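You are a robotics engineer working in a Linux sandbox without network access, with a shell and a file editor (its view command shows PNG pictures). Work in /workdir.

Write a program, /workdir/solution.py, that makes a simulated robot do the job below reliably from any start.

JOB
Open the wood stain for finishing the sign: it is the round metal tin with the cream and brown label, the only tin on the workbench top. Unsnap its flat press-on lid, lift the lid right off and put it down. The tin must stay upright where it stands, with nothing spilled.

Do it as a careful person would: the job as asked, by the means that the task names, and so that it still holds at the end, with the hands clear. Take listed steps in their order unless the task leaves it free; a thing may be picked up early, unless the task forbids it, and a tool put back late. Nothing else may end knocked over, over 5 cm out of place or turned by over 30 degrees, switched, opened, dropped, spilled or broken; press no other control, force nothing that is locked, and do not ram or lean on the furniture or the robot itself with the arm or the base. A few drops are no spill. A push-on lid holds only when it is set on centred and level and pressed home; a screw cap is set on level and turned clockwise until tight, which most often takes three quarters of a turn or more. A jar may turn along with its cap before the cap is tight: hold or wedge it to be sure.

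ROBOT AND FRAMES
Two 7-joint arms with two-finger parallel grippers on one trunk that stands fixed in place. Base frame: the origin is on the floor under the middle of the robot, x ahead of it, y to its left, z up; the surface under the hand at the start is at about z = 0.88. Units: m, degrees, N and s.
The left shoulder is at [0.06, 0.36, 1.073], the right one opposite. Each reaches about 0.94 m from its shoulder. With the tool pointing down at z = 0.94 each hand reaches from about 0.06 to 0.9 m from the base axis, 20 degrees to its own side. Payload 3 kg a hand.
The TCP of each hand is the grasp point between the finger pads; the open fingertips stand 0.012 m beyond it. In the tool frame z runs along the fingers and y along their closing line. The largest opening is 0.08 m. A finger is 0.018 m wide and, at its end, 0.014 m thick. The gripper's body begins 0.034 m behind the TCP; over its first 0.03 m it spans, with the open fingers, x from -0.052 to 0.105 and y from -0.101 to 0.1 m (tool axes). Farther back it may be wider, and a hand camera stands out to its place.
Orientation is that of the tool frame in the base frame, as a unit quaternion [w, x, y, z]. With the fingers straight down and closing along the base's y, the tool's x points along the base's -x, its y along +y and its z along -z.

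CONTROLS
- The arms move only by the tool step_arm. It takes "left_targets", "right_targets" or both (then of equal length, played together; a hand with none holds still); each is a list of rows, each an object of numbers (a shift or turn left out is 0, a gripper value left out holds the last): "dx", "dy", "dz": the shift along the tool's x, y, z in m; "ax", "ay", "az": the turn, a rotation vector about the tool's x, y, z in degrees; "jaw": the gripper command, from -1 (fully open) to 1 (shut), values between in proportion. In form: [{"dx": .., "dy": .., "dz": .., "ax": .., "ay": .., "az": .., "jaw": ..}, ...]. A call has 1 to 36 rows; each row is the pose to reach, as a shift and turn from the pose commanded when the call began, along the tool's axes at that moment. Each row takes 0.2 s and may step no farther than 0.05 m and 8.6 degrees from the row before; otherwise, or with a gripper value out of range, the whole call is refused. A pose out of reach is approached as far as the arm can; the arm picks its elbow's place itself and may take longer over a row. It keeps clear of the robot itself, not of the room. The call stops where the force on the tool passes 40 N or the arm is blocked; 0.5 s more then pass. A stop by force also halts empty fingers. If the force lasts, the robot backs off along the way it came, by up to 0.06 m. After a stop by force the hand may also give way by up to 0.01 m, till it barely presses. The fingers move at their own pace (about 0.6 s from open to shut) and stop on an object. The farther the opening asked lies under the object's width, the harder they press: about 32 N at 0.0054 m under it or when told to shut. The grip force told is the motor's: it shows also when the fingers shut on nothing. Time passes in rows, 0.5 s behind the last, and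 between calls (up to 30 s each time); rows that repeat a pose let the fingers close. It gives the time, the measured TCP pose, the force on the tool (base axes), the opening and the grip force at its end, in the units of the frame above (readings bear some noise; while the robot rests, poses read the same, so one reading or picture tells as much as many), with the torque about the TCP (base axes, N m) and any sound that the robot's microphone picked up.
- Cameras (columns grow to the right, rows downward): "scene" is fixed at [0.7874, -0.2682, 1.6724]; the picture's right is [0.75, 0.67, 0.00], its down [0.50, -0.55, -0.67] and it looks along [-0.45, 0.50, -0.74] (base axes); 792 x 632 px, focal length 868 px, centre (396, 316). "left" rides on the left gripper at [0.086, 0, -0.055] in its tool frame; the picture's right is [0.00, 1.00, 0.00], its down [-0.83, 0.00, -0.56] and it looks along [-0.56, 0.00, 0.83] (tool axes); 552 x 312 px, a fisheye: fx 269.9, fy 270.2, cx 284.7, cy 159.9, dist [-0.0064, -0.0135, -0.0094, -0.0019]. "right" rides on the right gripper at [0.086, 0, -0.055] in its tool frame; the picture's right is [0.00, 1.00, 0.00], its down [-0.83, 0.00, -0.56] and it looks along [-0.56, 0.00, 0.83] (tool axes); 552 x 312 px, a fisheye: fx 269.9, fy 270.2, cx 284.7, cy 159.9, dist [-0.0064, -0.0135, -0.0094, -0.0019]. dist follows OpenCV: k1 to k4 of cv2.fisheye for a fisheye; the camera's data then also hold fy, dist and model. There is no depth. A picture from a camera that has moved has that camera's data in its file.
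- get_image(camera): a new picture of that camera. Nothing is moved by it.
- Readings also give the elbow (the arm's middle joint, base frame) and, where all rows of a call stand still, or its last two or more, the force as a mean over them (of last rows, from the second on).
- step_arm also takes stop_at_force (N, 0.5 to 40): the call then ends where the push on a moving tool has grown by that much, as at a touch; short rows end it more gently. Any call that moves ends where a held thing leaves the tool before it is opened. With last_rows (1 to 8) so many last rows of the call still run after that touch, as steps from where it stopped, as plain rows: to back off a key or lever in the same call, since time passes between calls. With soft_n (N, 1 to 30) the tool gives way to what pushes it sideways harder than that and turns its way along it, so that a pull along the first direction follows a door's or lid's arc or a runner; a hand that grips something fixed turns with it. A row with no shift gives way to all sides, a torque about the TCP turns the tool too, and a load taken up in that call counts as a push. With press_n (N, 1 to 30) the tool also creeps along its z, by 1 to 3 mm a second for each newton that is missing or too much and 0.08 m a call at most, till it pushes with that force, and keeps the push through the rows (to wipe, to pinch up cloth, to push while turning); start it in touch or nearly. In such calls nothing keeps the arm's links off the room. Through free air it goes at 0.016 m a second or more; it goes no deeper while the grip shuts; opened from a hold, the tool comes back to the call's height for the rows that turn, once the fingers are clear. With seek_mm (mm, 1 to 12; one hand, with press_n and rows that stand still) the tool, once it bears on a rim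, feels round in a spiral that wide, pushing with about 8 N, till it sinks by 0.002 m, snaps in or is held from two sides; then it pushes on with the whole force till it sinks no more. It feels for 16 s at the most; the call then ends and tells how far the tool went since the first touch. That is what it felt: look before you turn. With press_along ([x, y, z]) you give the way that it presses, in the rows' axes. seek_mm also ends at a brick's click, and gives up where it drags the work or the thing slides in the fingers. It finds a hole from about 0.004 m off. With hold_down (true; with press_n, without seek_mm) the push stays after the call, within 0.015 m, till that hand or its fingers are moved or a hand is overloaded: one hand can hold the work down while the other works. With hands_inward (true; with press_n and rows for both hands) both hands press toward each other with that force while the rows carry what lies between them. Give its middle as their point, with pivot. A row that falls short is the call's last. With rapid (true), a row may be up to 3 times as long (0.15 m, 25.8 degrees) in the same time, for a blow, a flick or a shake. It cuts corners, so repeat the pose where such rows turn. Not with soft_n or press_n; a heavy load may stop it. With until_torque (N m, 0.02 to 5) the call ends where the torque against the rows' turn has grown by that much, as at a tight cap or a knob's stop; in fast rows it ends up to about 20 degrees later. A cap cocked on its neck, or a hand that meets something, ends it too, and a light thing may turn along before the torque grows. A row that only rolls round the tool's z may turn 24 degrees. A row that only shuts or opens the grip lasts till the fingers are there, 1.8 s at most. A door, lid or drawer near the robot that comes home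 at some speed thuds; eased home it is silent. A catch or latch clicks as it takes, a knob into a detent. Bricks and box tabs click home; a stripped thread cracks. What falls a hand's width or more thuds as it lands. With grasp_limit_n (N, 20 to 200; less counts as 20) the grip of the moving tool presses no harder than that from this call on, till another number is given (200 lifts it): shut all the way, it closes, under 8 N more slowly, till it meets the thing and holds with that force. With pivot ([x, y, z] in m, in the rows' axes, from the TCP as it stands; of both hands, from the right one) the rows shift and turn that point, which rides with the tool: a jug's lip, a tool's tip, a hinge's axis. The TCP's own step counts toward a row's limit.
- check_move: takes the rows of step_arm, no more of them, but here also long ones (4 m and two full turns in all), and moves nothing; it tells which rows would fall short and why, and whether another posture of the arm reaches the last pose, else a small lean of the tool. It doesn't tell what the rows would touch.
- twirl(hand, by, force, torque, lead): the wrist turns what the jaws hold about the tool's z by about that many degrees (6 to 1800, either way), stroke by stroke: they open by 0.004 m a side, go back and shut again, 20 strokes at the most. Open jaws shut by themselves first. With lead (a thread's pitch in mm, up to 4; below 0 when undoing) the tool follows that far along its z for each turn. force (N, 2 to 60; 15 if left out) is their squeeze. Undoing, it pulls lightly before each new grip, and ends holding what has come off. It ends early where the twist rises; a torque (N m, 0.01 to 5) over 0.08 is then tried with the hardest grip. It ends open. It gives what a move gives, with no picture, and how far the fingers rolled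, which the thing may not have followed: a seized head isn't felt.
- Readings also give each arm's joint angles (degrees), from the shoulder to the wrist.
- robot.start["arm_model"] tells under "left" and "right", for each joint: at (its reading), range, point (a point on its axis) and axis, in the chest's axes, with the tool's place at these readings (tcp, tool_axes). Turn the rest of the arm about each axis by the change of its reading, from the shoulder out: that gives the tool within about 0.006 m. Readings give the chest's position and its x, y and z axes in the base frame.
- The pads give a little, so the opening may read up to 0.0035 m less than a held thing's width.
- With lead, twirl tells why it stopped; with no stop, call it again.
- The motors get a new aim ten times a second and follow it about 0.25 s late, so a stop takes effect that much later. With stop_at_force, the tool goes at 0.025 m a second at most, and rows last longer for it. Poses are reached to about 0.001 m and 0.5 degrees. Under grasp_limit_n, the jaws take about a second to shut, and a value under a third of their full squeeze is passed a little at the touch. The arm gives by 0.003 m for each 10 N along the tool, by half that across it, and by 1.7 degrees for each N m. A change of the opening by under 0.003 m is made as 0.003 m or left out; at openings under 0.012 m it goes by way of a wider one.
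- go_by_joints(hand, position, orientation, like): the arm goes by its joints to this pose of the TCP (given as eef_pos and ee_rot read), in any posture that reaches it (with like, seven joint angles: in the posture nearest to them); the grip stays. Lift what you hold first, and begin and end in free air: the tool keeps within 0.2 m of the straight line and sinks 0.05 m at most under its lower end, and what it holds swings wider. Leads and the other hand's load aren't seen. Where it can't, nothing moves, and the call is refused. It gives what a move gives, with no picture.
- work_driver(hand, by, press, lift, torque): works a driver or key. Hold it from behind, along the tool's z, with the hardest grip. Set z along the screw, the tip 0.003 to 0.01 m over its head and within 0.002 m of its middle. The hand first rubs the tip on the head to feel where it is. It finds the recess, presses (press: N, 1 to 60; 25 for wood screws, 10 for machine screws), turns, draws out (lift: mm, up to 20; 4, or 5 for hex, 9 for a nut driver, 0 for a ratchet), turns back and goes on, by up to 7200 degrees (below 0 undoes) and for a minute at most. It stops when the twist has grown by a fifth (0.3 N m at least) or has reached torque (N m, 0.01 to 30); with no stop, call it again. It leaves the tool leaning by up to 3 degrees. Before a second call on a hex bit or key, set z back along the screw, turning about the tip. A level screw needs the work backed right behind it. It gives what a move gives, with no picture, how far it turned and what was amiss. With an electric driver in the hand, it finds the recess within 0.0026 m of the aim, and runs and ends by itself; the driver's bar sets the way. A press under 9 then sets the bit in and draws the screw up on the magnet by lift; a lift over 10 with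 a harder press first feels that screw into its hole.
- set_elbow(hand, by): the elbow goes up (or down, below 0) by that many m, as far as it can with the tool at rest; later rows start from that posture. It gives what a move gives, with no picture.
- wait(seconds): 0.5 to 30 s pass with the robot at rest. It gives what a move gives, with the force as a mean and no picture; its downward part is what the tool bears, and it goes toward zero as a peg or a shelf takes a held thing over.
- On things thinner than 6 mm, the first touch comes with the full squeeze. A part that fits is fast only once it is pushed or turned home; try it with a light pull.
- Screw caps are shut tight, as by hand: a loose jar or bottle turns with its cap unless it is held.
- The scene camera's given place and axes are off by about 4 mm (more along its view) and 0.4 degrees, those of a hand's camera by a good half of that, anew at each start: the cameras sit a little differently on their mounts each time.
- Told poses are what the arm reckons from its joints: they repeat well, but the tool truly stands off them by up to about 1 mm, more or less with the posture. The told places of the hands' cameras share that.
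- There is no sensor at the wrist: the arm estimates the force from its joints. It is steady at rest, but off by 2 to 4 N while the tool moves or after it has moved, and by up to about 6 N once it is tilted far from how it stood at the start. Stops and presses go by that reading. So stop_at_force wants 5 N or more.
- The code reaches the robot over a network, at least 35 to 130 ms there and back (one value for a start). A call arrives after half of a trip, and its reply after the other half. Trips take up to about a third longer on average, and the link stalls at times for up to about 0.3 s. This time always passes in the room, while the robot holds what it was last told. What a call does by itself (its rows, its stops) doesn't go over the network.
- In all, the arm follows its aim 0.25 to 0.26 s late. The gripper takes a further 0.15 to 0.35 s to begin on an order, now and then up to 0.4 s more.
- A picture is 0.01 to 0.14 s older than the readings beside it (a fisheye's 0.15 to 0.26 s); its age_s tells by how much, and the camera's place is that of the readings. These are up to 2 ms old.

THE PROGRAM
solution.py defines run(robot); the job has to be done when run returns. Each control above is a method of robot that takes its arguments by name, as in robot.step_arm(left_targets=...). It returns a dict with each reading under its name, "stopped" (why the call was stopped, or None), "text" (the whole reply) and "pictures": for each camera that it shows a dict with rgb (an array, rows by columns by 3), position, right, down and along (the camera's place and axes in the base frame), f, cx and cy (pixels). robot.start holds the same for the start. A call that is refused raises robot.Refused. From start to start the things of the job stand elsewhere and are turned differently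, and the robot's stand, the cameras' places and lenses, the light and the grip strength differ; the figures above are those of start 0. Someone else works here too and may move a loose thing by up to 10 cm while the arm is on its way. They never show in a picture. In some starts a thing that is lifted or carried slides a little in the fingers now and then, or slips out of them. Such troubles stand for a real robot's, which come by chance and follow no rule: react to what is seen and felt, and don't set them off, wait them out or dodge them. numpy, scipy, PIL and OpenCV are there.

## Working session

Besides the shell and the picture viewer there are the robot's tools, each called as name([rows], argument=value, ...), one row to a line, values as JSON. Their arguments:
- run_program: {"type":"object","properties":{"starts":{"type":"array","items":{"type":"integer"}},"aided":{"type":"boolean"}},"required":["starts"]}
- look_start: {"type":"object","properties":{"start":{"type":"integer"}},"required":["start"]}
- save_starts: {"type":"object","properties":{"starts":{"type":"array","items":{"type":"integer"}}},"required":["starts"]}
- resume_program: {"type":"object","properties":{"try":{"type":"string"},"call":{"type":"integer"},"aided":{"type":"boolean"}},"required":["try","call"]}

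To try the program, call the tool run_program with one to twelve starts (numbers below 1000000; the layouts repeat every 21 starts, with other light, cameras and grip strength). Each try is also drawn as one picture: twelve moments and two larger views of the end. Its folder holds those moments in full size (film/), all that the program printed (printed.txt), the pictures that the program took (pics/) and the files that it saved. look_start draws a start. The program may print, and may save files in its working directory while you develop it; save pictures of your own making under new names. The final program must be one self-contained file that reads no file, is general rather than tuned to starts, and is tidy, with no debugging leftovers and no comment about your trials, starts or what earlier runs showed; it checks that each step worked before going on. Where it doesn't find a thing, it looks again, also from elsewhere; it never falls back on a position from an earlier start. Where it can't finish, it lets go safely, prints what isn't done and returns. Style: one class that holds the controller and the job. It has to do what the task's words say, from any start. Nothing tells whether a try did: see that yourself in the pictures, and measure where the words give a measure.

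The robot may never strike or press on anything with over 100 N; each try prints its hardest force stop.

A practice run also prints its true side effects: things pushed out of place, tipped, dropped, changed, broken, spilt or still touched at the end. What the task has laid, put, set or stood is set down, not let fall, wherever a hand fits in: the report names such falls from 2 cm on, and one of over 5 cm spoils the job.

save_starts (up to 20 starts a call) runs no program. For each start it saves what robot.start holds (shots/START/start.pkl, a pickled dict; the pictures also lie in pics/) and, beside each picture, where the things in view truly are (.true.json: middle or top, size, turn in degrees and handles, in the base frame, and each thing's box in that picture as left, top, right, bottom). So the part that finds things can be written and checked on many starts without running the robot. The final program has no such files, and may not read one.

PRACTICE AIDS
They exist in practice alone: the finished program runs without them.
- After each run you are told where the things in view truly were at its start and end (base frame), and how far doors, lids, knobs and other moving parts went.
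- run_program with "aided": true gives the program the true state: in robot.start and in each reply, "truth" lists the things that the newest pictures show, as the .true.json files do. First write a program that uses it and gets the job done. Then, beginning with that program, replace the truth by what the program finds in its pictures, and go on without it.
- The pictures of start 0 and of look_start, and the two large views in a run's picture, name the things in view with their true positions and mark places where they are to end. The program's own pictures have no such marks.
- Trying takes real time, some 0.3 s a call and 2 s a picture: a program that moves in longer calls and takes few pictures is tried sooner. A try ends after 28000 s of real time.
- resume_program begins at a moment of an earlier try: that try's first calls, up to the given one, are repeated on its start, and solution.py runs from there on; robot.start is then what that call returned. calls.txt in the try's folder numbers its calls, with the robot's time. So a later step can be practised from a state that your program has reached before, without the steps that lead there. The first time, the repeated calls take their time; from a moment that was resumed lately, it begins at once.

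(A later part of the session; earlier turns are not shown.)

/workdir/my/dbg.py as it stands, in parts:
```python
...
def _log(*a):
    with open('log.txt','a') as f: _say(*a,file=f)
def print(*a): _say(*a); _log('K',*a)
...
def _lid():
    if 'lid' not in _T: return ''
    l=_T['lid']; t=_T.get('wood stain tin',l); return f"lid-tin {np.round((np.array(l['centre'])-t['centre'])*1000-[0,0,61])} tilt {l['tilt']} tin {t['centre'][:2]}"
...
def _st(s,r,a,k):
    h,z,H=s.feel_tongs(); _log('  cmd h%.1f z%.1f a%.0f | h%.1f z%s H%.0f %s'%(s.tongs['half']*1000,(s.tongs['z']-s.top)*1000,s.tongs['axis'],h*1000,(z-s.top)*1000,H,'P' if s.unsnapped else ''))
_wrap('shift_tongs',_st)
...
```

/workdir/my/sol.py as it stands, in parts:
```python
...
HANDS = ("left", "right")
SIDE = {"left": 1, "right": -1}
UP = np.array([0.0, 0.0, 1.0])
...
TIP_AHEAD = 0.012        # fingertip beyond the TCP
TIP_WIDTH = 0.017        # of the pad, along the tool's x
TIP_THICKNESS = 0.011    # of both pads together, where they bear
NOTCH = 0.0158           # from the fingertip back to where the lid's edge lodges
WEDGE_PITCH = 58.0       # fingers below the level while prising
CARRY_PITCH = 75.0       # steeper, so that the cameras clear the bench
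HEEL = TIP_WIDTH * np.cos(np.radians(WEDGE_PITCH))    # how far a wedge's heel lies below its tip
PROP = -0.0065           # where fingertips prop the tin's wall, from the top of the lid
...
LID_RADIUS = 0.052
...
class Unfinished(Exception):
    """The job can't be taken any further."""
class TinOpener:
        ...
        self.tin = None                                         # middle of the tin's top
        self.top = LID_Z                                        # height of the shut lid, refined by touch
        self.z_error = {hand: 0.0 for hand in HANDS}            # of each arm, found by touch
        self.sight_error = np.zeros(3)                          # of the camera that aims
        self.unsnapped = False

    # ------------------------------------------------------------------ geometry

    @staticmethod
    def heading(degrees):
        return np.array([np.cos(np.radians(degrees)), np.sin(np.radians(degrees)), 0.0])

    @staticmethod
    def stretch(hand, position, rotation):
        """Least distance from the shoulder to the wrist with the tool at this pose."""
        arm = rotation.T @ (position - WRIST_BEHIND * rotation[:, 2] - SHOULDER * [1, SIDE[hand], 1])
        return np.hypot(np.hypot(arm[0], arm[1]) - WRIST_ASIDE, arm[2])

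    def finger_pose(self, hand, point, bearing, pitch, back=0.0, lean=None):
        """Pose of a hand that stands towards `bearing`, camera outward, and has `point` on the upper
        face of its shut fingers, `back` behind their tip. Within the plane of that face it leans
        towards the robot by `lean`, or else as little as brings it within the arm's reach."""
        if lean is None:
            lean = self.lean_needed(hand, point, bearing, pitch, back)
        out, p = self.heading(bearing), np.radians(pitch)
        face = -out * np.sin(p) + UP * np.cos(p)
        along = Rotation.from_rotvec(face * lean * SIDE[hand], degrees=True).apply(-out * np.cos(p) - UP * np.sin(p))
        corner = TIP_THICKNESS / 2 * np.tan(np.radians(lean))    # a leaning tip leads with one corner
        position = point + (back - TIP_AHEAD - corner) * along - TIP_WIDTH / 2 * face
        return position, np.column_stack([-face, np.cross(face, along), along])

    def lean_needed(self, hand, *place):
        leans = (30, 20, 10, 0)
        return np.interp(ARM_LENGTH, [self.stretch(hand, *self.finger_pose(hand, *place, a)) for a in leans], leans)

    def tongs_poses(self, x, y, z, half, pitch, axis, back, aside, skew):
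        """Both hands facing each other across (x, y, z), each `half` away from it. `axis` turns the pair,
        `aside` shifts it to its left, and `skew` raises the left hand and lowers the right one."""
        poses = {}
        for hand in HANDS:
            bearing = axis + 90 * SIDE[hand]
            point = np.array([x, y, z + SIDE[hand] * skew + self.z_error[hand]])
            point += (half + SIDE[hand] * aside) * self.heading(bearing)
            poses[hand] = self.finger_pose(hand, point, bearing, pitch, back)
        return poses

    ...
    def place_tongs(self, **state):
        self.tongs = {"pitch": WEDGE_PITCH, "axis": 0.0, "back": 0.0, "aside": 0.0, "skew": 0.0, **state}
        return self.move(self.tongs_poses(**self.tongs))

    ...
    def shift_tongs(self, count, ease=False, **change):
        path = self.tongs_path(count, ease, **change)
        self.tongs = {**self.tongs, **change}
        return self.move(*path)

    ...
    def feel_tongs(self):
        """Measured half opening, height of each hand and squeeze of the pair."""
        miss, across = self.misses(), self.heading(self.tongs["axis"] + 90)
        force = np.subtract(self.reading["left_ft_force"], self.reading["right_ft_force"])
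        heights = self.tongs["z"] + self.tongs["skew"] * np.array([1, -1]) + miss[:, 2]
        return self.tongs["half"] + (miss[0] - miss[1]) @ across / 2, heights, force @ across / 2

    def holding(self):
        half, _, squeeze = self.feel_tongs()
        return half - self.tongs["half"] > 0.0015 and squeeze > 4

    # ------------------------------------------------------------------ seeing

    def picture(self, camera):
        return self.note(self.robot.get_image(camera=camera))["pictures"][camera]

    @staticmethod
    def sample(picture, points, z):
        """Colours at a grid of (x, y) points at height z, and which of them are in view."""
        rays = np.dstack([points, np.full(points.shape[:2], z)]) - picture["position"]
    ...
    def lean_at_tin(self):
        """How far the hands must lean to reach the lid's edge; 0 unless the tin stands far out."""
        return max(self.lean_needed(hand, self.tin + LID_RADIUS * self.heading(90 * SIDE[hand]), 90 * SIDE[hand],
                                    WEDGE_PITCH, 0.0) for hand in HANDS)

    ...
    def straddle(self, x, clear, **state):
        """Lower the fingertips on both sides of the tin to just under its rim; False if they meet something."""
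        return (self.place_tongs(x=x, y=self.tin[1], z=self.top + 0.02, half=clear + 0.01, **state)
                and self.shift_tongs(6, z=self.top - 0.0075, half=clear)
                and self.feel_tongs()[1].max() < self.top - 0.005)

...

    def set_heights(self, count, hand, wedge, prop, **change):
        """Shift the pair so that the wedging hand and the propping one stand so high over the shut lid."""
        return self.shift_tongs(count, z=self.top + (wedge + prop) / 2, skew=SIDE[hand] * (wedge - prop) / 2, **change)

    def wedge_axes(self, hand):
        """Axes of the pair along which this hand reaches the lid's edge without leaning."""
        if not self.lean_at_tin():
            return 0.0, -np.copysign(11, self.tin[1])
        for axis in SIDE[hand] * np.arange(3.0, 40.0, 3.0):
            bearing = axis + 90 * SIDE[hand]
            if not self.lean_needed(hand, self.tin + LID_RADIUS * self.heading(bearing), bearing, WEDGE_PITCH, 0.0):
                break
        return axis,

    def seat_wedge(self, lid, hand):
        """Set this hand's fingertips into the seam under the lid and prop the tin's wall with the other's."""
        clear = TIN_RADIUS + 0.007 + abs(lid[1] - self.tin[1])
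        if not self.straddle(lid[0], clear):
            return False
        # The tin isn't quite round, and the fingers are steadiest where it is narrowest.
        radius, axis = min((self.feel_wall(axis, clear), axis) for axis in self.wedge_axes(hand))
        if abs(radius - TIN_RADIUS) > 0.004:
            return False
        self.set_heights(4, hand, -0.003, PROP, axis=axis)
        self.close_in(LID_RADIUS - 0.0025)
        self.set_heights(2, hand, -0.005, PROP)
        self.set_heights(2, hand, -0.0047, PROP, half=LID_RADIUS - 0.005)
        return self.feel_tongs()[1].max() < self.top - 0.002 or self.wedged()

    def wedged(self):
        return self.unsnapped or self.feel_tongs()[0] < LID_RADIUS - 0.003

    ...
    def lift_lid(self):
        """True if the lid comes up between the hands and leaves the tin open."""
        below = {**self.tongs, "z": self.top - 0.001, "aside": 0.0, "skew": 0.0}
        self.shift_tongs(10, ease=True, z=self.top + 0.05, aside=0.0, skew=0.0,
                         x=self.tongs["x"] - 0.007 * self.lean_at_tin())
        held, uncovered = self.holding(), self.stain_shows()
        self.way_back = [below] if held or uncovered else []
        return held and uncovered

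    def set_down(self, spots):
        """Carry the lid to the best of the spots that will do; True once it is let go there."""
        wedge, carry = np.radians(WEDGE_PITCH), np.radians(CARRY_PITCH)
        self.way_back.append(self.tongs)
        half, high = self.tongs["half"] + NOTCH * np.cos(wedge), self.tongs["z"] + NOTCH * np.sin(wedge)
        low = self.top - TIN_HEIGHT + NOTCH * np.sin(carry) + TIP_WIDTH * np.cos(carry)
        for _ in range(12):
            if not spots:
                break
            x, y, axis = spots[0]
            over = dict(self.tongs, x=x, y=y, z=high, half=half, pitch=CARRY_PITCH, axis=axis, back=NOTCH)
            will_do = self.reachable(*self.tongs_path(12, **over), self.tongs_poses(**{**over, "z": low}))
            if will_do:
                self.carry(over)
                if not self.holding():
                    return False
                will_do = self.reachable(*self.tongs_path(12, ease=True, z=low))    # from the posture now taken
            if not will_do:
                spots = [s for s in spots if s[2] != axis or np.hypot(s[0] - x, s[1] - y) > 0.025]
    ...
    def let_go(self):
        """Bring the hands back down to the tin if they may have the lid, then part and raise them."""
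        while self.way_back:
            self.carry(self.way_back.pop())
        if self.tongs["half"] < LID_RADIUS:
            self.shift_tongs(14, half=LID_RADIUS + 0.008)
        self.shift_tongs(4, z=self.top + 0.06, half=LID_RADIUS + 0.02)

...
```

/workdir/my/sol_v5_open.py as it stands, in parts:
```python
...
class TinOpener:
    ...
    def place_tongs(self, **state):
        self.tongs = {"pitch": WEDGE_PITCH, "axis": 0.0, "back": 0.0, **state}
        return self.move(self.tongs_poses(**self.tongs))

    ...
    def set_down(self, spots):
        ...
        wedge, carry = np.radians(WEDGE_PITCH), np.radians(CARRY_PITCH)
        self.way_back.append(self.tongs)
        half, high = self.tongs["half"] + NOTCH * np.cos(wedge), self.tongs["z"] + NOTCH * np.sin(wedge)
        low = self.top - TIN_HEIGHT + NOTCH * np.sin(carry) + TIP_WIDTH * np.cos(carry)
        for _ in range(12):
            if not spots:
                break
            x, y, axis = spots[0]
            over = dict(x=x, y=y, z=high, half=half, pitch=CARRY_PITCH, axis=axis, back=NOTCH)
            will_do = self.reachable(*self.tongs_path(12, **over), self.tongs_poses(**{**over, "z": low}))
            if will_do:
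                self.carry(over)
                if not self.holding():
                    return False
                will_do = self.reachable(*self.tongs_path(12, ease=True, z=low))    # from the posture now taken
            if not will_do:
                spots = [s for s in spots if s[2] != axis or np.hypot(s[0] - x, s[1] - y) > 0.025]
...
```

```bash
cd /workdir && cp my/sol.py my/sol_v8.py && python3 - <<'E'
s=open('my/sol_v8.py').read()
def rep(a,b):
    global s
    assert s.count(a)==1,(s.count(a),a)
    s=s.replace(a,b)
def cut(a,b,new):
    global s
    i=s.index(a); j=s.index(b,i); s=s[:i]+new+s[j:]
cut('        out, p = self.heading(bearing), np.radians(pitch)','    def lean_needed','''        out, p, a = self.heading(bearing), np.radians(pitch), np.radians(lean)
        face, slope = UP * np.cos(p) - out * np.sin(p), -UP * np.sin(p) - out * np.cos(p)
        ahead = SIDE[hand] * np.cross(face, slope)
        along = slope * np.cos(a) + ahead * np.sin(a)
        corner = TIP_THICKNESS / 2 * np.tan(a)    # a leaning tip leads with one corner
        tip = point + (back - corner) * along + (NOTCH - back) * np.sin(a) * ahead    # the notch stays in line
        return tip - TIP_AHEAD * along - TIP_WIDTH / 2 * face, np.column_stack([-face, np.cross(face, along), along])

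''')
rep("leans = (30, 20, 10, 0)","leans = (40, 30, 20, 10, 0)")
cut('    def tongs_poses','    @staticmethod\n    def between','''    def tongs_poses(self, x, y, z, half, pitch, axis, back):
        """Both hands facing each other across (x, y, z), each `half` away from it, the pair turned by `axis`.
        z, half and pitch are one value for both hands or one for each."""
        poses = {}
        for hand, height, radius, slope in np.broadcast(HANDS, z, half, pitch):
            bearing = axis + 90 * SIDE[hand]
            point = np.array([x, y, height + self.z_error[hand]]) + radius * self.heading(bearing)
            poses[str(hand)] = self.finger_pose(hand, point, bearing, slope, back)
        return poses

''')
rep('''"back": 0.0, "aside": 0.0, "skew": 0.0, **state}''','''"back": 0.0, **state}''')
cut('        heights = self.tongs["z"] + self.tongs["skew"]','    # ------------------------------------------------------------------ seeing','''        half = np.mean(self.tongs["half"]) + (miss[0] - miss[1]) @ across / 2
        return half, self.tongs["z"] + miss[:, 2], force @ across / 2

    def holding(self):
        half, _, squeeze = self.feel_tongs()
        return half - np.mean(self.tongs["half"]) > 0.0015 and squeeze > 4

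''')
cut('    def set_heights','    def wedge_axes','''    @staticmethod
    def roles(hand, wedge, prop):
        """Values for (left, right) when `hand` is the wedge and the other one the prop."""
        return np.array([wedge, prop])[::SIDE[hand]]

    def set_wedge(self, count, hand, height, **change):
        """Shift the pair so that the wedge stands so high over the shut lid, and the prop at its place."""
        return self.shift_tongs(count, z=self.top + self.roles(hand, height, PROP), **change)

''')
s=s.replace("self.set_heights(","self.set_wedge(").replace(", PROP, ",", ").replace("-0.005, PROP)","-0.005)")
rep("if not self.straddle(lid[0], clear):","if not self.straddle(lid[0], clear, pitch=self.roles(hand, WEDGE_PITCH, CARRY_PITCH)):")
rep("self.set_wedge(8, hand, 0.006, half=LID_RADIUS - 0.014, aside=-0.009 * SIDE[hand])","self.set_wedge(8, hand, 0.003, half=LID_RADIUS - self.roles(hand, 0.019, 0.007))")
rep('''        below = {**self.tongs, "z": self.top - 0.001, "aside": 0.0, "skew": 0.0}
        self.shift_tongs(10, ease=True, z=self.top + 0.05, aside=0.0, skew=0.0,
                         x=self.tongs["x"] - 0.007 * self.lean_at_tin())
''','''        below = {**self.tongs, "z": self.top + 0.003}
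        self.shift_tongs(10, ease=True, z=self.top + 0.05, x=self.tongs["x"] - 0.007 * self.lean_at_tin())
''')
rep('''        wedge, carry = np.radians(WEDGE_PITCH), np.radians(CARRY_PITCH)
''','''        carry = np.radians(CARRY_PITCH)
''')
rep('''self.tongs["half"] + NOTCH * np.cos(wedge), self.tongs["z"] + NOTCH * np.sin(wedge)''','''LID_RADIUS - 0.006, self.top + 0.063''')
rep("over = dict(self.tongs, x=x,","over = dict(x=x,")
rep('''        if self.tongs["half"] < LID_RADIUS:''','''        if np.mean(self.tongs["half"]) < LID_RADIUS:''')
open('my/sol.py','w').write(s)
d=open('my/dbg.py').read()
d=d.replace("""_log('  cmd h%.1f z%.1f a%.0f | h%.1f z%s H%.0f %s'%(s.tongs['half']*1000,(s.tongs['z']-s.top)*1000,""","""_log('  cmd h%.1f z%s a%.0f | h%.1f z%s H%.0f %s'%(np.mean(s.tongs['half'])*1000,np.round((s.tongs['z']-s.top)*1000,1),""")
open('my/dbg.py','w').write(d)
E
cat > my/g5.py <<'E'


# ---- experiment: first attempt only, with truth after the pop and the clamp
_cl=TinOpener.clamp_lid
def clamp_lid(s,hand):
    s.picture('left'); _log('K popped',_lid()[7:33])
    r=_cl(s,hand); s.picture('left'); _log('K clamped',_lid()[7:33])
    if r: s.lift_lid()
    s.way_back=[]; raise Unfinished('.')
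TinOpener.clamp_lid=clamp_lid
E
cat my/sol.py my/dbg.py my/g5.py > solution.py; python3 - <<'E'
import sys; sys.path.insert(0,'/workdir/my')
import numpy as np, sol, importlib.util
sp=importlib.util.spec_from_file_location('o','/workdir/my/sol_v8.py'); o=importlib.util.module_from_spec(sp); sp.loader.exec_module(o)
t=sol.TinOpener.__new__(sol.TinOpener); u=o.TinOpener.__new__(o.TinOpener)
for q in (t,u): q.z_error={'left':0,'right':0}; q.tin=np.array([0.866,0.011,1.001])
for h in sol.HANDS:
    a=t.finger_pose(h,t.tin,90*sol.SIDE[h],58,0,15); b=u.finger_pose(h,t.tin,90*sol.SIDE[h],58,0,15); print((a[0]-b[0]).round(4),abs(a[1]-b[1]).max())
print(t.lean_at_tin(),t.wedge_axes('left'),t.wedge_axes('right'),t.lean_needed('right',t.tin+0.052*t.heading(-78),-78,75,0), t.tongs_poses(.8,0,np.array([1,1.01]),.05,58,0,0).keys())
E
```

```text
[0.0041 0.     0.    ] 0.0
[0.0041 0.     0.    ] 0.0
10.173951888872045 (np.float64(12.0),) (np.float64(-12.0),) 22.73027498086657 dict_keys(['left', 'right'])
```

run_program(starts=[143,164,185,206], aided=true)

```text
start 143: the program ran to its end; ended at 47 s after 33 calls; force stops 0; side effects: stain tin/cap is still touched; picture: runs/050_start143/film.png
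truly, at the start (base frame, m): wood stain tin middle [0.866, 0.011, 0.938], turned -45.0 degrees; index card middle [0.559, -0.332, 0.881], turned -131.0 degrees; pencil middle [0.686, -0.12, 0.884], turned -123.0 degrees; rubber stamp middle [0.658, -0.431, 0.919], turned -135.0 degrees; steel parts dish middle [0.439, -0.495, 0.901], turned -45.0 degrees; lid middle [0.866, 0.011, 0.999], turned -45.0 degrees; paint brush middle [0.803, -0.152, 0.888], turned -140.0 degrees
truly, at the end (base frame, m): wood stain tin middle [0.866, 0.02, 0.939], turned -44.0 degrees; lid middle [0.865, 0.022, 1.01], turned -41.0 degrees; paint brush middle [0.803, -0.152, 0.888], turned -140.0 degrees; stirring rod middle [0.859, -0.208, 0.883], turned -130.0 degrees; double-sided sign middle [1.032, 0.13, 0.886], turned -133.0 degrees; pencil middle [0.686, -0.12, 0.884], turned -123.0 degrees; paper cup middle [0.923, -0.357, 0.936], turned -45.0 degrees; glue bottle middle [1.202, -0.183, 0.967], turned -135.0 degrees; index card middle [0.559, -0.332, 0.881], turned -131.0 degrees
truly, parts that move: kitchen scale tare button slides from 0 (shut) to 2 (open) mm: -0 at the start, -0 to -0 on the way, -0 at the end
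Not done: .

start 164: the program ran to its end; ended at 54 s after 38 calls; force stops 0; side effects: none; picture: runs/050_start164/film.png
truly, at the start (base frame, m): wood stain tin middle [0.866, 0.011, 0.938], turned -45.0 degrees; index card middle [0.559, -0.332, 0.881], turned -131.0 degrees; rubber stamp middle [0.658, -0.431, 0.919], turned -135.0 degrees; pencil middle [0.686, -0.12, 0.884], turned -123.0 degrees; steel parts dish middle [0.439, -0.495, 0.901], turned -45.0 degrees; paint brush middle [0.803, -0.152, 0.888], turned -140.0 degrees; lid middle [0.866, 0.011, 0.999], turned -45.0 degrees; right workbench drawer middle [0.663, -0.28, 0.759], slid to 0.0 (shut 0.0, open 0.385); stirring rod middle [0.859, -0.208, 0.883], turned -130.0 degrees
truly, at the end (base frame, m): wood stain tin middle [0.861, 0.023, 0.938], turned -50.0 degrees; lid middle [0.861, 0.023, 0.999], turned -50.0 degrees; paint brush middle [0.803, -0.152, 0.888], turned -140.0 degrees; pencil middle [0.686, -0.12, 0.884], turned -123.0 degrees; stirring rod middle [0.859, -0.208, 0.883], turned -130.0 degrees; double-sided sign middle [1.032, 0.13, 0.886], turned -133.0 degrees; paper cup middle [0.923, -0.357, 0.936], turned -45.0 degrees; right workbench drawer middle [0.663, -0.28, 0.759], slid to 0.0 (shut 0.0, open 0.385); index card middle [0.559, -0.332, 0.881], turned -131.0 degrees; glue bottle middle [1.202, -0.183, 0.967], turned -135.0 degrees; rubber stamp middle [0.658, -0.431, 0.919], turned -135.0 degrees
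truly, parts that move: right workbench drawer slides from 0 (shut) to 385 (open) mm: 0 at the start, 0 to 0 on the way, 0 at the end; kitchen scale tare button slides from 0 (shut) to 2 (open) mm: -0 at the start, -0 to -0 on the way, -0 at the end
Not done: .

start 185: the program ran to its end; ended at 49 s after 35 calls; force stops 0; side effects: stain tin/cap is still touched; picture: runs/050_start185/film.png
truly, at the start (base frame, m): wood stain tin middle [0.866, 0.011, 0.938], turned -45.0 degrees; index card middle [0.559, -0.332, 0.881], turned -131.0 degrees; pencil middle [0.686, -0.12, 0.884], turned -123.0 degrees
truly, at the end (base frame, m): wood stain tin middle [0.865, 0.01, 0.938], turned -46.0 degrees; lid middle [0.798, 0.006, 1.061], turned -44.0 degrees; paint brush middle [0.803, -0.152, 0.888], turned -140.0 degrees; pencil middle [0.686, -0.12, 0.884], turned -123.0 degrees; stirring rod middle [0.859, -0.208, 0.883], turned -130.0 degrees; double-sided sign middle [1.032, 0.13, 0.886], turned -133.0 degrees; paper cup middle [0.923, -0.357, 0.936], turned -45.0 degrees; right workbench drawer middle [0.663, -0.28, 0.759], slid to 0.0 (shut 0.0, open 0.385); index card middle [0.559, -0.332, 0.881], turned -131.0 degrees; glue bottle middle [1.202, -0.183, 0.967], turned -135.0 degrees; rubber stamp middle [0.658, -0.431, 0.919], turned -135.0 degrees
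truly, parts that move: right workbench drawer slides from 0 (shut) to 385 (open) mm: 0 at the start, 0 to 0 on the way, 0 at the end; kitchen scale tare button slides from 0 (shut) to 2 (open) mm: -0 at the start, -0 to -0 on the way, -0 at the end
Not done: .

start 206: the program ran to its end; ended at 50 s after 35 calls; force stops 0; side effects: stain tin/cap is still touched; picture: runs/050_start206/film.png
truly, at the start (base frame, m): wood stain tin middle [0.866, 0.011, 0.938], turned -45.0 degrees; index card middle [0.559, -0.332, 0.881], turned -131.0 degrees; pencil middle [0.686, -0.12, 0.884], turned -123.0 degrees; lid middle [0.866, 0.011, 0.999], turned -45.0 degrees; rubber stamp middle [0.658, -0.431, 0.919], turned -135.0 degrees; steel parts dish middle [0.439, -0.495, 0.901], turned -45.0 degrees; paint brush middle [0.803, -0.152, 0.888], turned -140.0 degrees
truly, at the end (base frame, m): wood stain tin middle [0.865, 0.013, 0.938], turned -46.0 degrees; lid middle [0.796, 0.007, 1.063], turned -44.0 degrees; paint brush middle [0.803, -0.152, 0.888], turned -140.0 degrees; pencil middle [0.686, -0.12, 0.884], turned -123.0 degrees; stirring rod middle [0.859, -0.208, 0.883], turned -130.0 degrees; double-sided sign middle [1.032, 0.13, 0.886], turned -133.0 degrees; paper cup middle [0.923, -0.357, 0.936], turned -45.0 degrees; right workbench drawer middle [0.663, -0.28, 0.759], slid to 0.0 (shut 0.0, open 0.385); index card middle [0.559, -0.332, 0.881], turned -131.0 degrees; glue bottle middle [1.202, -0.183, 0.967], turned -135.0 degrees; rubber stamp middle [0.658, -0.431, 0.919], turned -135.0 degrees
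truly, parts that move: kitchen scale tare button slides from 0 (shut) to 2 (open) mm: -0 at the start, -0 to -0 on the way, -0 at the end; right workbench drawer slides from 0 (shut) to 385 (open) mm: 0 at the start, 0 to 0 on the way, 0 at the end
Not done: .
```

```bash
cd /workdir && for s in 143 164 185 206; do echo == $s; grep -E "^W|K loc" runs/050_start$s/log.txt | tr '\n' ' '; echo; awk '/^W r/{n++} n==1' runs/050_start$s/log.txt | grep -v "h60\.0\|h72\|^W" | head -20 | sed 's/  */ /g' | cut -c1-90; done
```

```text
== 143
K loc [-0.7 -1.1]  W r12=52.4 
 cmd h49.5 z[-3. -6.5] a12 | h52.1 z[-3.5 -6.7] H6 
 cmd h49.5 z[-5. -6.5] a12 | h52.0 z[-3.6 -6.6] H6 
 cmd h47.0 z[-4.7 -6.5] a12 | h52.1 z[-3.6 -6. ] H10 
K seat True 12.0
 cmd h46.0 z[-4. -6.5] a12 | h52.0 z[-3.5 -6.5] H11 
 txt heard: pop
 cmd h44.0 z[-4. -6.5] a12 | h49.9 z[-0.9 -5.8] H11 P
K drive True P o8
K popped [-10. 13. 6.] tilt 29 
 cmd h39.0 z[ 3. -6.5] a12 | h39.4 z[ 2.1 -4.4] H1 P
K clamp False h39.4 H1
K clamped [-1. 3. 10.] tilt 43 tin
K Not done: .
== 164
K loc [1.2 4.3]  W r12=52.5 
 cmd h49.5 z[-3. -6.5] a12 | h51.6 z[-2.2 -6.5] H4 
 cmd h49.5 z[-5. -6.5] a12 | h51.6 z[-2.3 -6.4] H5 
 cmd h47.0 z[-4.7 -6.5] a12 | h51.4 z[-2.1 -7. ] H8 
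K seat True 12.0
 cmd h46.0 z[-4. -6.5] a12 | h51.2 z[-1.9 -6.6] H9 
 cmd h44.0 z[-4. -6.5] a12 | h50.2 z[-0.8 -5.8] H11 
 cmd h42.0 z[-4. -6.5] a12 | h49.6 z[-0.6 -5.7] H13 
 cmd h40.0 z[-4. -6.5] a12 | h49.0 z[ 0.2 -5.7] H16 
 cmd h38.0 z[-4. -6.5] a12 | h48.2 z[ 0.9 -5.7] H17 
K drive True o14
K popped [0. 0. 0.] tilt 0 tin [0.
 cmd h39.0 z[ 3. -6.5] a12 | h44.6 z[ 5.5 -5.8] H9 
K clamp True h44.6 H9
K clamped [0. 0. 0.] tilt 0 tin [0.
 cmd h39.0 z50.0 a12 | h39.4 z[50.4 49.5] H-1 
K lift False lid-tin [0. 0. 0.] tilt 0 tin [0.861, 0.023]
K Not done: .
== 185
K loc [-0.1 -1.8]  W r12=52.0 
 cmd h49.5 z[-3. -6.5] a12 | h51.7 z[-2.7 -5.8] H5 
 cmd h49.5 z[-5. -6.5] a12 | h51.6 z[-4.2 -5.4] H5 
 cmd h47.0 z[-4.7 -6.5] a12 | h51.4 z[-4.3 -5.4] H9 
K seat True 12.0
 cmd h46.0 z[-4. -6.5] a12 | h51.3 z[-4.3 -5.3] H10 
 txt heard: pop
 cmd h44.0 z[-4. -6.5] a12 | h49.2 z[-1.6 -5.4] H9 P
K drive True P o8
K popped [1. 0. 4.] tilt 5 tin [0.
 cmd h39.0 z[ 3. -6.5] a12 | h45.3 z[ 4.9 -6.1] H11 P
K clamp True h45.3 H11
K clamped [ 2. -3. 12.] tilt 14 tin
 cmd h39.0 z50.0 a12 | h46.1 z[50.9 49.1] H14 P
K lift True lid-tin [-67. -4. 62.] tilt 9 tin [0.865, 0.01]
K Not done: .
== 206
K loc [-0.4 -0.3]  W r12=52.3 
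 cmd h49.5 z[-3. -6.5] a12 | h52.0 z[-3.3 -6.2] H4 
 cmd h49.5 z[-5. -6.5] a12 | h51.9 z[-4.5 -6.1] H4 
 cmd h47.0 z[-4.7 -6.5] a12 | h51.7 z[-4.4 -5.9] H7 
K seat True 12.0
 cmd h46.0 z[-4. -6.5] a12 | h51.6 z[-4.3 -5.9] H8 
 txt heard: pop
 cmd h44.0 z[-4. -6.5] a12 | h49.5 z[-1.5 -5.9] H9 P
K drive True P o8
K popped [ 0. -2. 6.] tilt 2 tin 
 cmd h39.0 z[ 3. -6.5] a12 | h45.5 z[ 5.2 -7.4] H12 P
K clamp True h45.5 H12
K clamped [ 1. -4. 12.] tilt 14 tin
 cmd h39.0 z50.0 a12 | h46.3 z[50.2 49.2] H12 P
K lift True lid-tin [-69. -6. 64.] tilt 7 tin [0.865, 0.013]
K Not done: .
```

```bash
cd /workdir && python3 -c "
import glob,cv2,numpy as np
r=[]
for s in (143,185):
    f=sorted(glob.glob(f'runs/050_start{s}/pics/*left.png'))
    f=f[-2:] if s==143 else f[-3:-1]
    r.append(np.hstack([cv2.resize(cv2.imread(x)[40:280,120:450],None,fx=1.6,fy=1.6)[::-1,::-1] for x in f]))
cv2.imwrite('my/v.png',np.vstack(r))"
```

```text
(no output)
```

View /workdir/my/v.png

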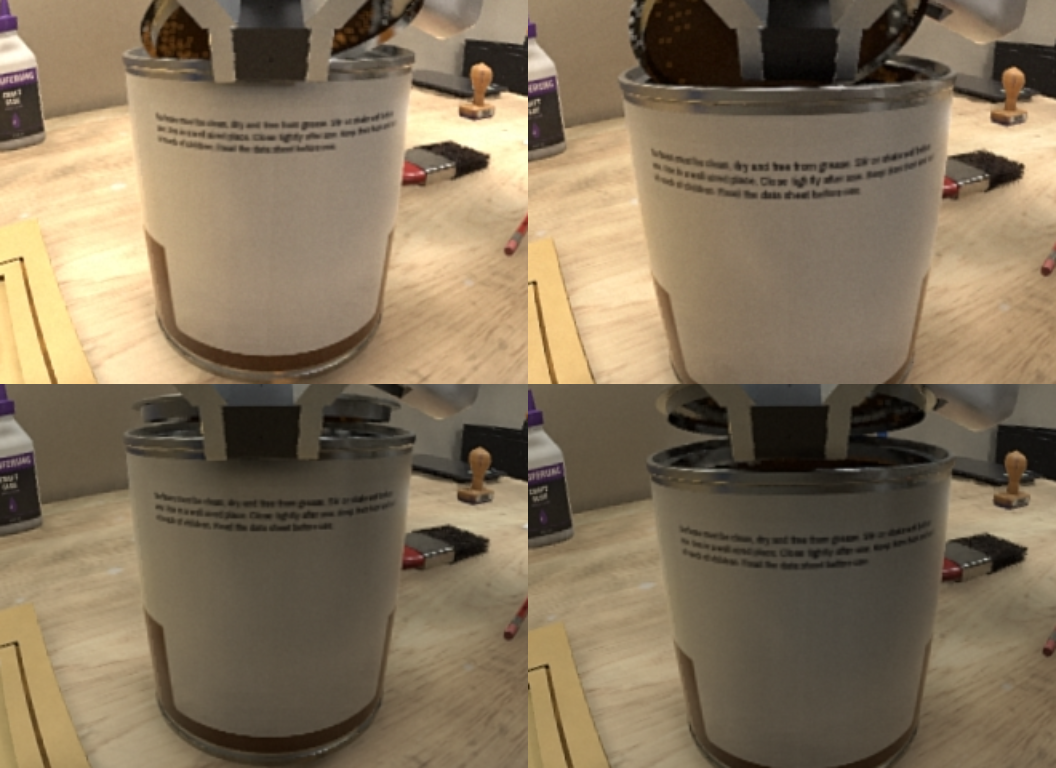

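```bash
cd /workdir && python3 - <<'E'
s=open('my/sol.py').read()
s=s.replace("pitch=self.roles(hand, WEDGE_PITCH, CARRY_PITCH)","pitch=self.roles(hand, WEDGE_PITCH, PROP_PITCH)")
s=s.replace("CARRY_PITCH = 75.0 ","PROP_PITCH = 65.0        # a little steeper, so that the lid stays on the wedge\nCARRY_PITCH = 75.0 ")
s=s.replace("self.feel_tongs()[1].max() < self.top - 0.002 or self.wedged()","self.feel_tongs()[1].max() < self.top - 0.0028 or self.wedged()")
open('my/sol.py','w').write(s)
E
cat my/sol.py my/dbg.py my/g5.py > solution.py
```

```text
(no output)
```

run_program(starts=[143,164,185,206,227,248,17,38,59,80], aided=true)

```text
start 143: the program ran to its end; ended at 49 s after 35 calls; force stops 0; side effects: stain tin/cap is still touched; picture: runs/051_start143/film.png
truly, at the start (base frame, m): wood stain tin middle [0.866, 0.011, 0.938], turned -45.0 degrees; index card middle [0.559, -0.332, 0.881], turned -131.0 degrees; pencil middle [0.686, -0.12, 0.884], turned -123.0 degrees; rubber stamp middle [0.658, -0.431, 0.919], turned -135.0 degrees; steel parts dish middle [0.439, -0.495, 0.901], turned -45.0 degrees; lid middle [0.866, 0.011, 0.999], turned -45.0 degrees; paint brush middle [0.803, -0.152, 0.888], turned -140.0 degrees
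truly, at the end (base frame, m): wood stain tin middle [0.866, 0.013, 0.938], turned -46.0 degrees; lid middle [0.794, 0.006, 1.064], turned -45.0 degrees; paint brush middle [0.803, -0.152, 0.888], turned -140.0 degrees; pencil middle [0.686, -0.12, 0.884], turned -123.0 degrees; stirring rod middle [0.859, -0.208, 0.883], turned -130.0 degrees; double-sided sign middle [1.032, 0.13, 0.886], turned -133.0 degrees; paper cup middle [0.923, -0.357, 0.936], turned -45.0 degrees; right workbench drawer middle [0.663, -0.28, 0.759], slid to 0.0 (shut 0.0, open 0.385); index card middle [0.559, -0.332, 0.881], turned -131.0 degrees; glue bottle middle [1.202, -0.183, 0.967], turned -135.0 degrees; rubber stamp middle [0.658, -0.431, 0.919], turned -135.0 degrees
truly, parts that move: kitchen scale tare button slides from 0 (shut) to 2 (open) mm: -0 at the start, -0 to -0 on the way, -0 at the end; right workbench drawer slides from 0 (shut) to 385 (open) mm: 0 at the start, 0 to 0 on the way, 0 at the end
Not done: .

start 164: the program ran to its end; ended at 79 s after 52 calls; force stops 0; side effects: stain tin/cap is still touched; picture: runs/051_start164/film.png
truly, at the start (base frame, m): wood stain tin middle [0.866, 0.011, 0.938], turned -45.0 degrees; index card middle [0.559, -0.332, 0.881], turned -131.0 degrees; rubber stamp middle [0.658, -0.431, 0.919], turned -135.0 degrees; pencil middle [0.686, -0.12, 0.884], turned -123.0 degrees; steel parts dish middle [0.439, -0.495, 0.901], turned -45.0 degrees; paint brush middle [0.803, -0.152, 0.888], turned -140.0 degrees; lid middle [0.866, 0.011, 0.999], turned -45.0 degrees; right workbench drawer middle [0.663, -0.28, 0.759], slid to 0.0 (shut 0.0, open 0.385); stirring rod middle [0.859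, -0.208, 0.883], turned -130.0 degrees
truly, at the end (base frame, m): wood stain tin middle [0.868, 0.021, 0.938], turned -45.0 degrees; lid middle [0.787, 0.027, 1.067], turned -48.0 degrees; pencil middle [0.686, -0.12, 0.884], turned -123.0 degrees; paint brush middle [0.803, -0.152, 0.888], turned -140.0 degrees; stirring rod middle [0.859, -0.208, 0.883], turned -130.0 degrees; double-sided sign middle [1.032, 0.13, 0.886], turned -133.0 degrees; paper cup middle [0.923, -0.357, 0.936], turned -45.0 degrees; index card middle [0.559, -0.332, 0.881], turned -131.0 degrees; rubber stamp middle [0.658, -0.431, 0.919], turned -135.0 degrees
truly, parts that move: right workbench drawer slides from 0 (shut) to 385 (open) mm: 0 at the start, 0 to 0 on the way, 0 at the end; kitchen scale tare button slides from 0 (shut) to 2 (open) mm: -0 at the start, -0 to -0 on the way, -0 at the end
Not done: .

start 185: the program ran to its end; ended at 49 s after 35 calls; force stops 0; side effects: stain tin/cap is still touched; picture: runs/051_start185/film.png
truly, at the start (base frame, m): wood stain tin middle [0.866, 0.011, 0.938], turned -45.0 degrees; index card middle [0.559, -0.332, 0.881], turned -131.0 degrees; pencil middle [0.686, -0.12, 0.884], turned -123.0 degrees
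truly, at the end (base frame, m): wood stain tin middle [0.866, 0.011, 0.938], turned -46.0 degrees; lid middle [0.796, 0.005, 1.064], turned -44.0 degrees; paint brush middle [0.803, -0.152, 0.888], turned -140.0 degrees; pencil middle [0.686, -0.12, 0.884], turned -123.0 degrees; stirring rod middle [0.859, -0.208, 0.883], turned -130.0 degrees; double-sided sign middle [1.032, 0.13, 0.886], turned -133.0 degrees; paper cup middle [0.923, -0.357, 0.936], turned -45.0 degrees; right workbench drawer middle [0.663, -0.28, 0.759], slid to 0.0 (shut 0.0, open 0.385); index card middle [0.559, -0.332, 0.881], turned -131.0 degrees; glue bottle middle [1.202, -0.183, 0.967], turned -135.0 degrees; rubber stamp middle [0.658, -0.431, 0.919], turned -135.0 degrees
truly, parts that move: right workbench drawer slides from 0 (shut) to 385 (open) mm: 0 at the start, 0 to 0 on the way, 0 at the end; kitchen scale tare button slides from 0 (shut) to 2 (open) mm: -0 at the start, -0 to -0 on the way, -0 at the end
Not done: .

start 206: the program ran to its end; ended at 54 s after 36 calls; force stops 0; side effects: stain tin/cap is still touched; picture: runs/051_start206/film.png
truly, at the start (base frame, m): wood stain tin middle [0.866, 0.011, 0.938], turned -45.0 degrees; index card middle [0.559, -0.332, 0.881], turned -131.0 degrees; pencil middle [0.686, -0.12, 0.884], turned -123.0 degrees; lid middle [0.866, 0.011, 0.999], turned -45.0 degrees; rubber stamp middle [0.658, -0.431, 0.919], turned -135.0 degrees; steel parts dish middle [0.439, -0.495, 0.901], turned -45.0 degrees; paint brush middle [0.803, -0.152, 0.888], turned -140.0 degrees
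truly, at the end (base frame, m): wood stain tin middle [0.864, 0.013, 0.938], turned -47.0 degrees; lid middle [0.796, 0.006, 1.064], turned -44.0 degrees; paint brush middle [0.803, -0.152, 0.888], turned -140.0 degrees; pencil middle [0.686, -0.12, 0.884], turned -123.0 degrees; stirring rod middle [0.859, -0.208, 0.883], turned -130.0 degrees; double-sided sign middle [1.032, 0.13, 0.886], turned -133.0 degrees; paper cup middle [0.923, -0.357, 0.936], turned -45.0 degrees; right workbench drawer middle [0.663, -0.28, 0.759], slid to 0.0 (shut 0.0, open 0.385); index card middle [0.559, -0.332, 0.881], turned -131.0 degrees; glue bottle middle [1.202, -0.183, 0.967], turned -135.0 degrees; rubber stamp middle [0.658, -0.431, 0.919], turned -135.0 degrees
truly, parts that move: kitchen scale tare button slides from 0 (shut) to 2 (open) mm: -0 at the start, -0 to -0 on the way, -0 at the end; right workbench drawer slides from 0 (shut) to 385 (open) mm: 0 at the start, 0 to 0 on the way, 0 at the end
Not done: .

start 227: the program ran to its end; ended at 54 s after 36 calls; force stops 0; side effects: stain tin/cap is still touched; picture: runs/051_start227/film.png
truly, at the start (base frame, m): wood stain tin middle [0.866, 0.011, 0.938], turned -45.0 degrees; index card middle [0.559, -0.332, 0.881], turned -131.0 degrees; pencil middle [0.686, -0.12, 0.884], turned -123.0 degrees; rubber stamp middle [0.658, -0.431, 0.919], turned -135.0 degrees; paint brush middle [0.803, -0.152, 0.888], turned -140.0 degrees; steel parts dish middle [0.439, -0.495, 0.901], turned -45.0 degrees
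truly, at the end (base frame, m): wood stain tin middle [0.865, 0.015, 0.938], turned -46.0 degrees; lid middle [0.792, 0.01, 1.064], turned -44.0 degrees; paint brush middle [0.803, -0.152, 0.888], turned -140.0 degrees; pencil middle [0.686, -0.12, 0.884], turned -123.0 degrees; stirring rod middle [0.859, -0.208, 0.883], turned -130.0 degrees; double-sided sign middle [1.032, 0.13, 0.886], turned -133.0 degrees; paper cup middle [0.923, -0.357, 0.936], turned -45.0 degrees; right workbench drawer middle [0.663, -0.28, 0.759], slid to 0.0 (shut 0.0, open 0.385); index card middle [0.559, -0.332, 0.881], turned -131.0 degrees; glue bottle middle [1.202, -0.183, 0.967], turned -135.0 degrees; rubber stamp middle [0.658, -0.431, 0.919], turned -135.0 degrees
truly, parts that move: kitchen scale tare button slides from 0 (shut) to 2 (open) mm: -0 at the start, -0 to -0 on the way, -0 at the end; right workbench drawer slides from 0 (shut) to 385 (open) mm: 0 at the start, 0 to 0 on the way, 0 at the end
Not done: .

start 248: the program ran to its end; ended at 51 s after 34 calls; force stops 0; side effects: stain tin/cap is still touched; picture: runs/051_start248/film.png
truly, at the start (base frame, m): wood stain tin middle [0.866, 0.011, 0.938], turned -45.0 degrees; index card middle [0.559, -0.332, 0.881], turned -131.0 degrees; rubber stamp middle [0.658, -0.431, 0.919], turned -135.0 degrees; pencil middle [0.686, -0.12, 0.884], turned -123.0 degrees; paint brush middle [0.803, -0.152, 0.888], turned -140.0 degrees; stirring rod middle [0.859, -0.208, 0.883], turned -130.0 degrees; lid middle [0.866, 0.011, 0.999], turned -45.0 degrees; steel parts dish middle [0.439, -0.495, 0.901], turned -45.0 degrees; paper cup middle [0.923, -0.357, 0.936], turned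 -45.0 degrees; right workbench drawer middle [0.663, -0.28, 0.759], slid to 0.0 (shut 0.0, open 0.385); funnel middle [0.856, -0.53, 0.942], turned -45.0 degrees
truly, at the end (base frame, m): wood stain tin middle [0.866, 0.01, 0.938], turned -46.0 degrees; lid middle [0.798, 0.005, 1.063], turned -44.0 degrees; paint brush middle [0.803, -0.152, 0.888], turned -140.0 degrees; pencil middle [0.686, -0.12, 0.884], turned -123.0 degrees; stirring rod middle [0.859, -0.208, 0.883], turned -130.0 degrees; double-sided sign middle [1.032, 0.13, 0.886], turned -133.0 degrees; paper cup middle [0.923, -0.357, 0.936], turned -45.0 degrees; right workbench drawer middle [0.663, -0.28, 0.759], slid to 0.0 (shut 0.0, open 0.385); index card middle [0.559, -0.332, 0.881], turned -131.0 degrees; glue bottle middle [1.202, -0.183, 0.967], turned -135.0 degrees; rubber stamp middle [0.658, -0.431, 0.919], turned -135.0 degrees
truly, parts that move: right workbench drawer slides from 0 (shut) to 385 (open) mm: 0 at the start, 0 to 0 on the way, 0 at the end; kitchen scale tare button slides from 0 (shut) to 2 (open) mm: -0 at the start, -0 to -0 on the way, -0 at the end
Not done: .

start 17: the program ran to its end; ended at 52 s after 36 calls; force stops 0; side effects: stain tin/cap is still touched; picture: runs/051_start17/film.png
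truly, at the start (base frame, m): wood stain tin middle [0.866, 0.011, 0.938], turned -45.0 degrees; index card middle [0.559, -0.332, 0.881], turned -131.0 degrees; rubber stamp middle [0.658, -0.431, 0.919], turned -135.0 degrees; pencil middle [0.686, -0.12, 0.884], turned -123.0 degrees; steel parts dish middle [0.439, -0.495, 0.901], turned -45.0 degrees; paint brush middle [0.803, -0.152, 0.888], turned -140.0 degrees; lid middle [0.866, 0.011, 0.999], turned -45.0 degrees; right workbench drawer middle [0.663, -0.28, 0.759], slid to 0.0 (shut 0.0, open 0.385)
truly, at the end (base frame, m): wood stain tin middle [0.867, 0.014, 0.938], turned -47.0 degrees; lid middle [0.801, 0.007, 1.066], turned -45.0 degrees; paint brush middle [0.803, -0.152, 0.888], turned -140.0 degrees; pencil middle [0.686, -0.12, 0.884], turned -123.0 degrees; stirring rod middle [0.859, -0.208, 0.883], turned -130.0 degrees; double-sided sign middle [1.032, 0.13, 0.886], turned -133.0 degrees; paper cup middle [0.923, -0.357, 0.936], turned -45.0 degrees; right workbench drawer middle [0.663, -0.28, 0.759], slid to 0.0 (shut 0.0, open 0.385); index card middle [0.559, -0.332, 0.881], turned -131.0 degrees; glue bottle middle [1.202, -0.183, 0.967], turned -135.0 degrees; rubber stamp middle [0.658, -0.431, 0.919], turned -135.0 degrees
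truly, parts that move: right workbench drawer slides from 0 (shut) to 385 (open) mm: 0 at the start, 0 to 0 on the way, 0 at the end; kitchen scale tare button slides from 0 (shut) to 2 (open) mm: -0 at the start, -0 to -0 on the way, -0 at the end
Not done: .

start 38: the program ran to its end; ended at 57 s after 40 calls; force stops 0; side effects: stain tin/cap is still touched; picture: runs/051_start38/film.png
truly, at the start (base frame, m): wood stain tin middle [0.866, 0.011, 0.938], turned -45.0 degrees; index card middle [0.559, -0.332, 0.881], turned -131.0 degrees; lid middle [0.866, 0.011, 0.999], turned -45.0 degrees; pencil middle [0.686, -0.12, 0.884], turned -123.0 degrees; rubber stamp middle [0.658, -0.431, 0.919], turned -135.0 degrees; paint brush middle [0.803, -0.152, 0.888], turned -140.0 degrees
truly, at the end (base frame, m): wood stain tin middle [0.867, 0.012, 0.938], turned -45.0 degrees; lid middle [0.793, 0.004, 1.066], turned -48.0 degrees; paint brush middle [0.803, -0.152, 0.888], turned -140.0 degrees; pencil middle [0.686, -0.12, 0.884], turned -123.0 degrees; stirring rod middle [0.859, -0.209, 0.883], turned -130.0 degrees; double-sided sign middle [1.032, 0.13, 0.886], turned -133.0 degrees; paper cup middle [0.923, -0.357, 0.936], turned -45.0 degrees; right workbench drawer middle [0.663, -0.28, 0.759], slid to 0.0 (shut 0.0, open 0.385); index card middle [0.559, -0.332, 0.881], turned -131.0 degrees; glue bottle middle [1.202, -0.184, 0.967], turned -135.0 degrees; rubber stamp middle [0.658, -0.431, 0.919], turned -135.0 degrees
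truly, parts that move: kitchen scale tare button slides from 0 (shut) to 2 (open) mm: -0 at the start, -0 to -0 on the way, -0 at the end; right workbench drawer slides from 0 (shut) to 385 (open) mm: 0 at the start, 0 to 0 on the way, 0 at the end
Not done: .

start 59: the program ran to its end; ended at 53 s after 37 calls; force stops 0; side effects: stain tin/cap is still touched; picture: runs/051_start59/film.png
truly, at the start (base frame, m): wood stain tin middle [0.866, 0.011, 0.938], turned -45.0 degrees; index card middle [0.559, -0.332, 0.881], turned -131.0 degrees; rubber stamp middle [0.658, -0.431, 0.919], turned -135.0 degrees; pencil middle [0.686, -0.12, 0.884], turned -123.0 degrees; paint brush middle [0.803, -0.152, 0.888], turned -140.0 degrees; steel parts dish middle [0.438, -0.495, 0.901], turned -45.0 degrees; stirring rod middle [0.859, -0.209, 0.883], turned -130.0 degrees; lid middle [0.866, 0.011, 0.999], turned -45.0 degrees
truly, at the end (base frame, m): wood stain tin middle [0.866, 0.013, 0.938], turned -46.0 degrees; lid middle [0.796, 0.007, 1.064], turned -45.0 degrees; paint brush middle [0.803, -0.152, 0.888], turned -140.0 degrees; pencil middle [0.686, -0.12, 0.884], turned -123.0 degrees; stirring rod middle [0.859, -0.209, 0.883], turned -130.0 degrees; double-sided sign middle [1.032, 0.13, 0.886], turned -133.0 degrees; paper cup middle [0.923, -0.357, 0.936], turned -45.0 degrees; right workbench drawer middle [0.663, -0.28, 0.759], slid to 0.0 (shut 0.0, open 0.385); index card middle [0.559, -0.332, 0.881], turned -131.0 degrees; glue bottle middle [1.202, -0.184, 0.967], turned -135.0 degrees; rubber stamp middle [0.658, -0.431, 0.919], turned -135.0 degrees
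truly, parts that move: right workbench drawer slides from 0 (shut) to 385 (open) mm: 0 at the start, 0 to 0 on the way, 0 at the end; kitchen scale tare button slides from 0 (shut) to 2 (open) mm: -0 at the start, -0 to -0 on the way, -0 at the end
Not done: .

start 80: the program ran to its end; ended at 49 s after 34 calls; force stops 0; side effects: stain tin/cap is still touched; picture: runs/051_start80/film.png
truly, at the start (base frame, m): wood stain tin middle [0.866, 0.011, 0.938], turned -45.0 degrees; index card middle [0.559, -0.332, 0.881], turned -131.0 degrees; pencil middle [0.686, -0.12, 0.884], turned -123.0 degrees; lid middle [0.866, 0.011, 0.999], turned -45.0 degrees; rubber stamp middle [0.658, -0.431, 0.919], turned -135.0 degrees; paint brush middle [0.803, -0.152, 0.888], turned -140.0 degrees
truly, at the end (base frame, m): wood stain tin middle [0.864, 0.014, 0.938], turned -47.0 degrees; lid middle [0.791, 0.007, 1.063], turned -44.0 degrees; paint brush middle [0.803, -0.152, 0.888], turned -140.0 degrees; pencil middle [0.686, -0.12, 0.884], turned -123.0 degrees; stirring rod middle [0.859, -0.208, 0.883], turned -130.0 degrees; double-sided sign middle [1.032, 0.13, 0.886], turned -133.0 degrees; paper cup middle [0.923, -0.357, 0.936], turned -45.0 degrees; right workbench drawer middle [0.663, -0.28, 0.759], slid to 0.0 (shut 0.0, open 0.385); index card middle [0.559, -0.332, 0.881], turned -131.0 degrees; glue bottle middle [1.202, -0.183, 0.967], turned -135.0 degrees; rubber stamp middle [0.658, -0.431, 0.919], turned -135.0 degrees
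truly, parts that move: kitchen scale tare button slides from 0 (shut) to 2 (open) mm: -0 at the start, -0 to -0 on the way, -0 at the end; right workbench drawer slides from 0 (shut) to 385 (open) mm: 0 at the start, 0 to 0 on the way, 0 at the end
Not done: .
```

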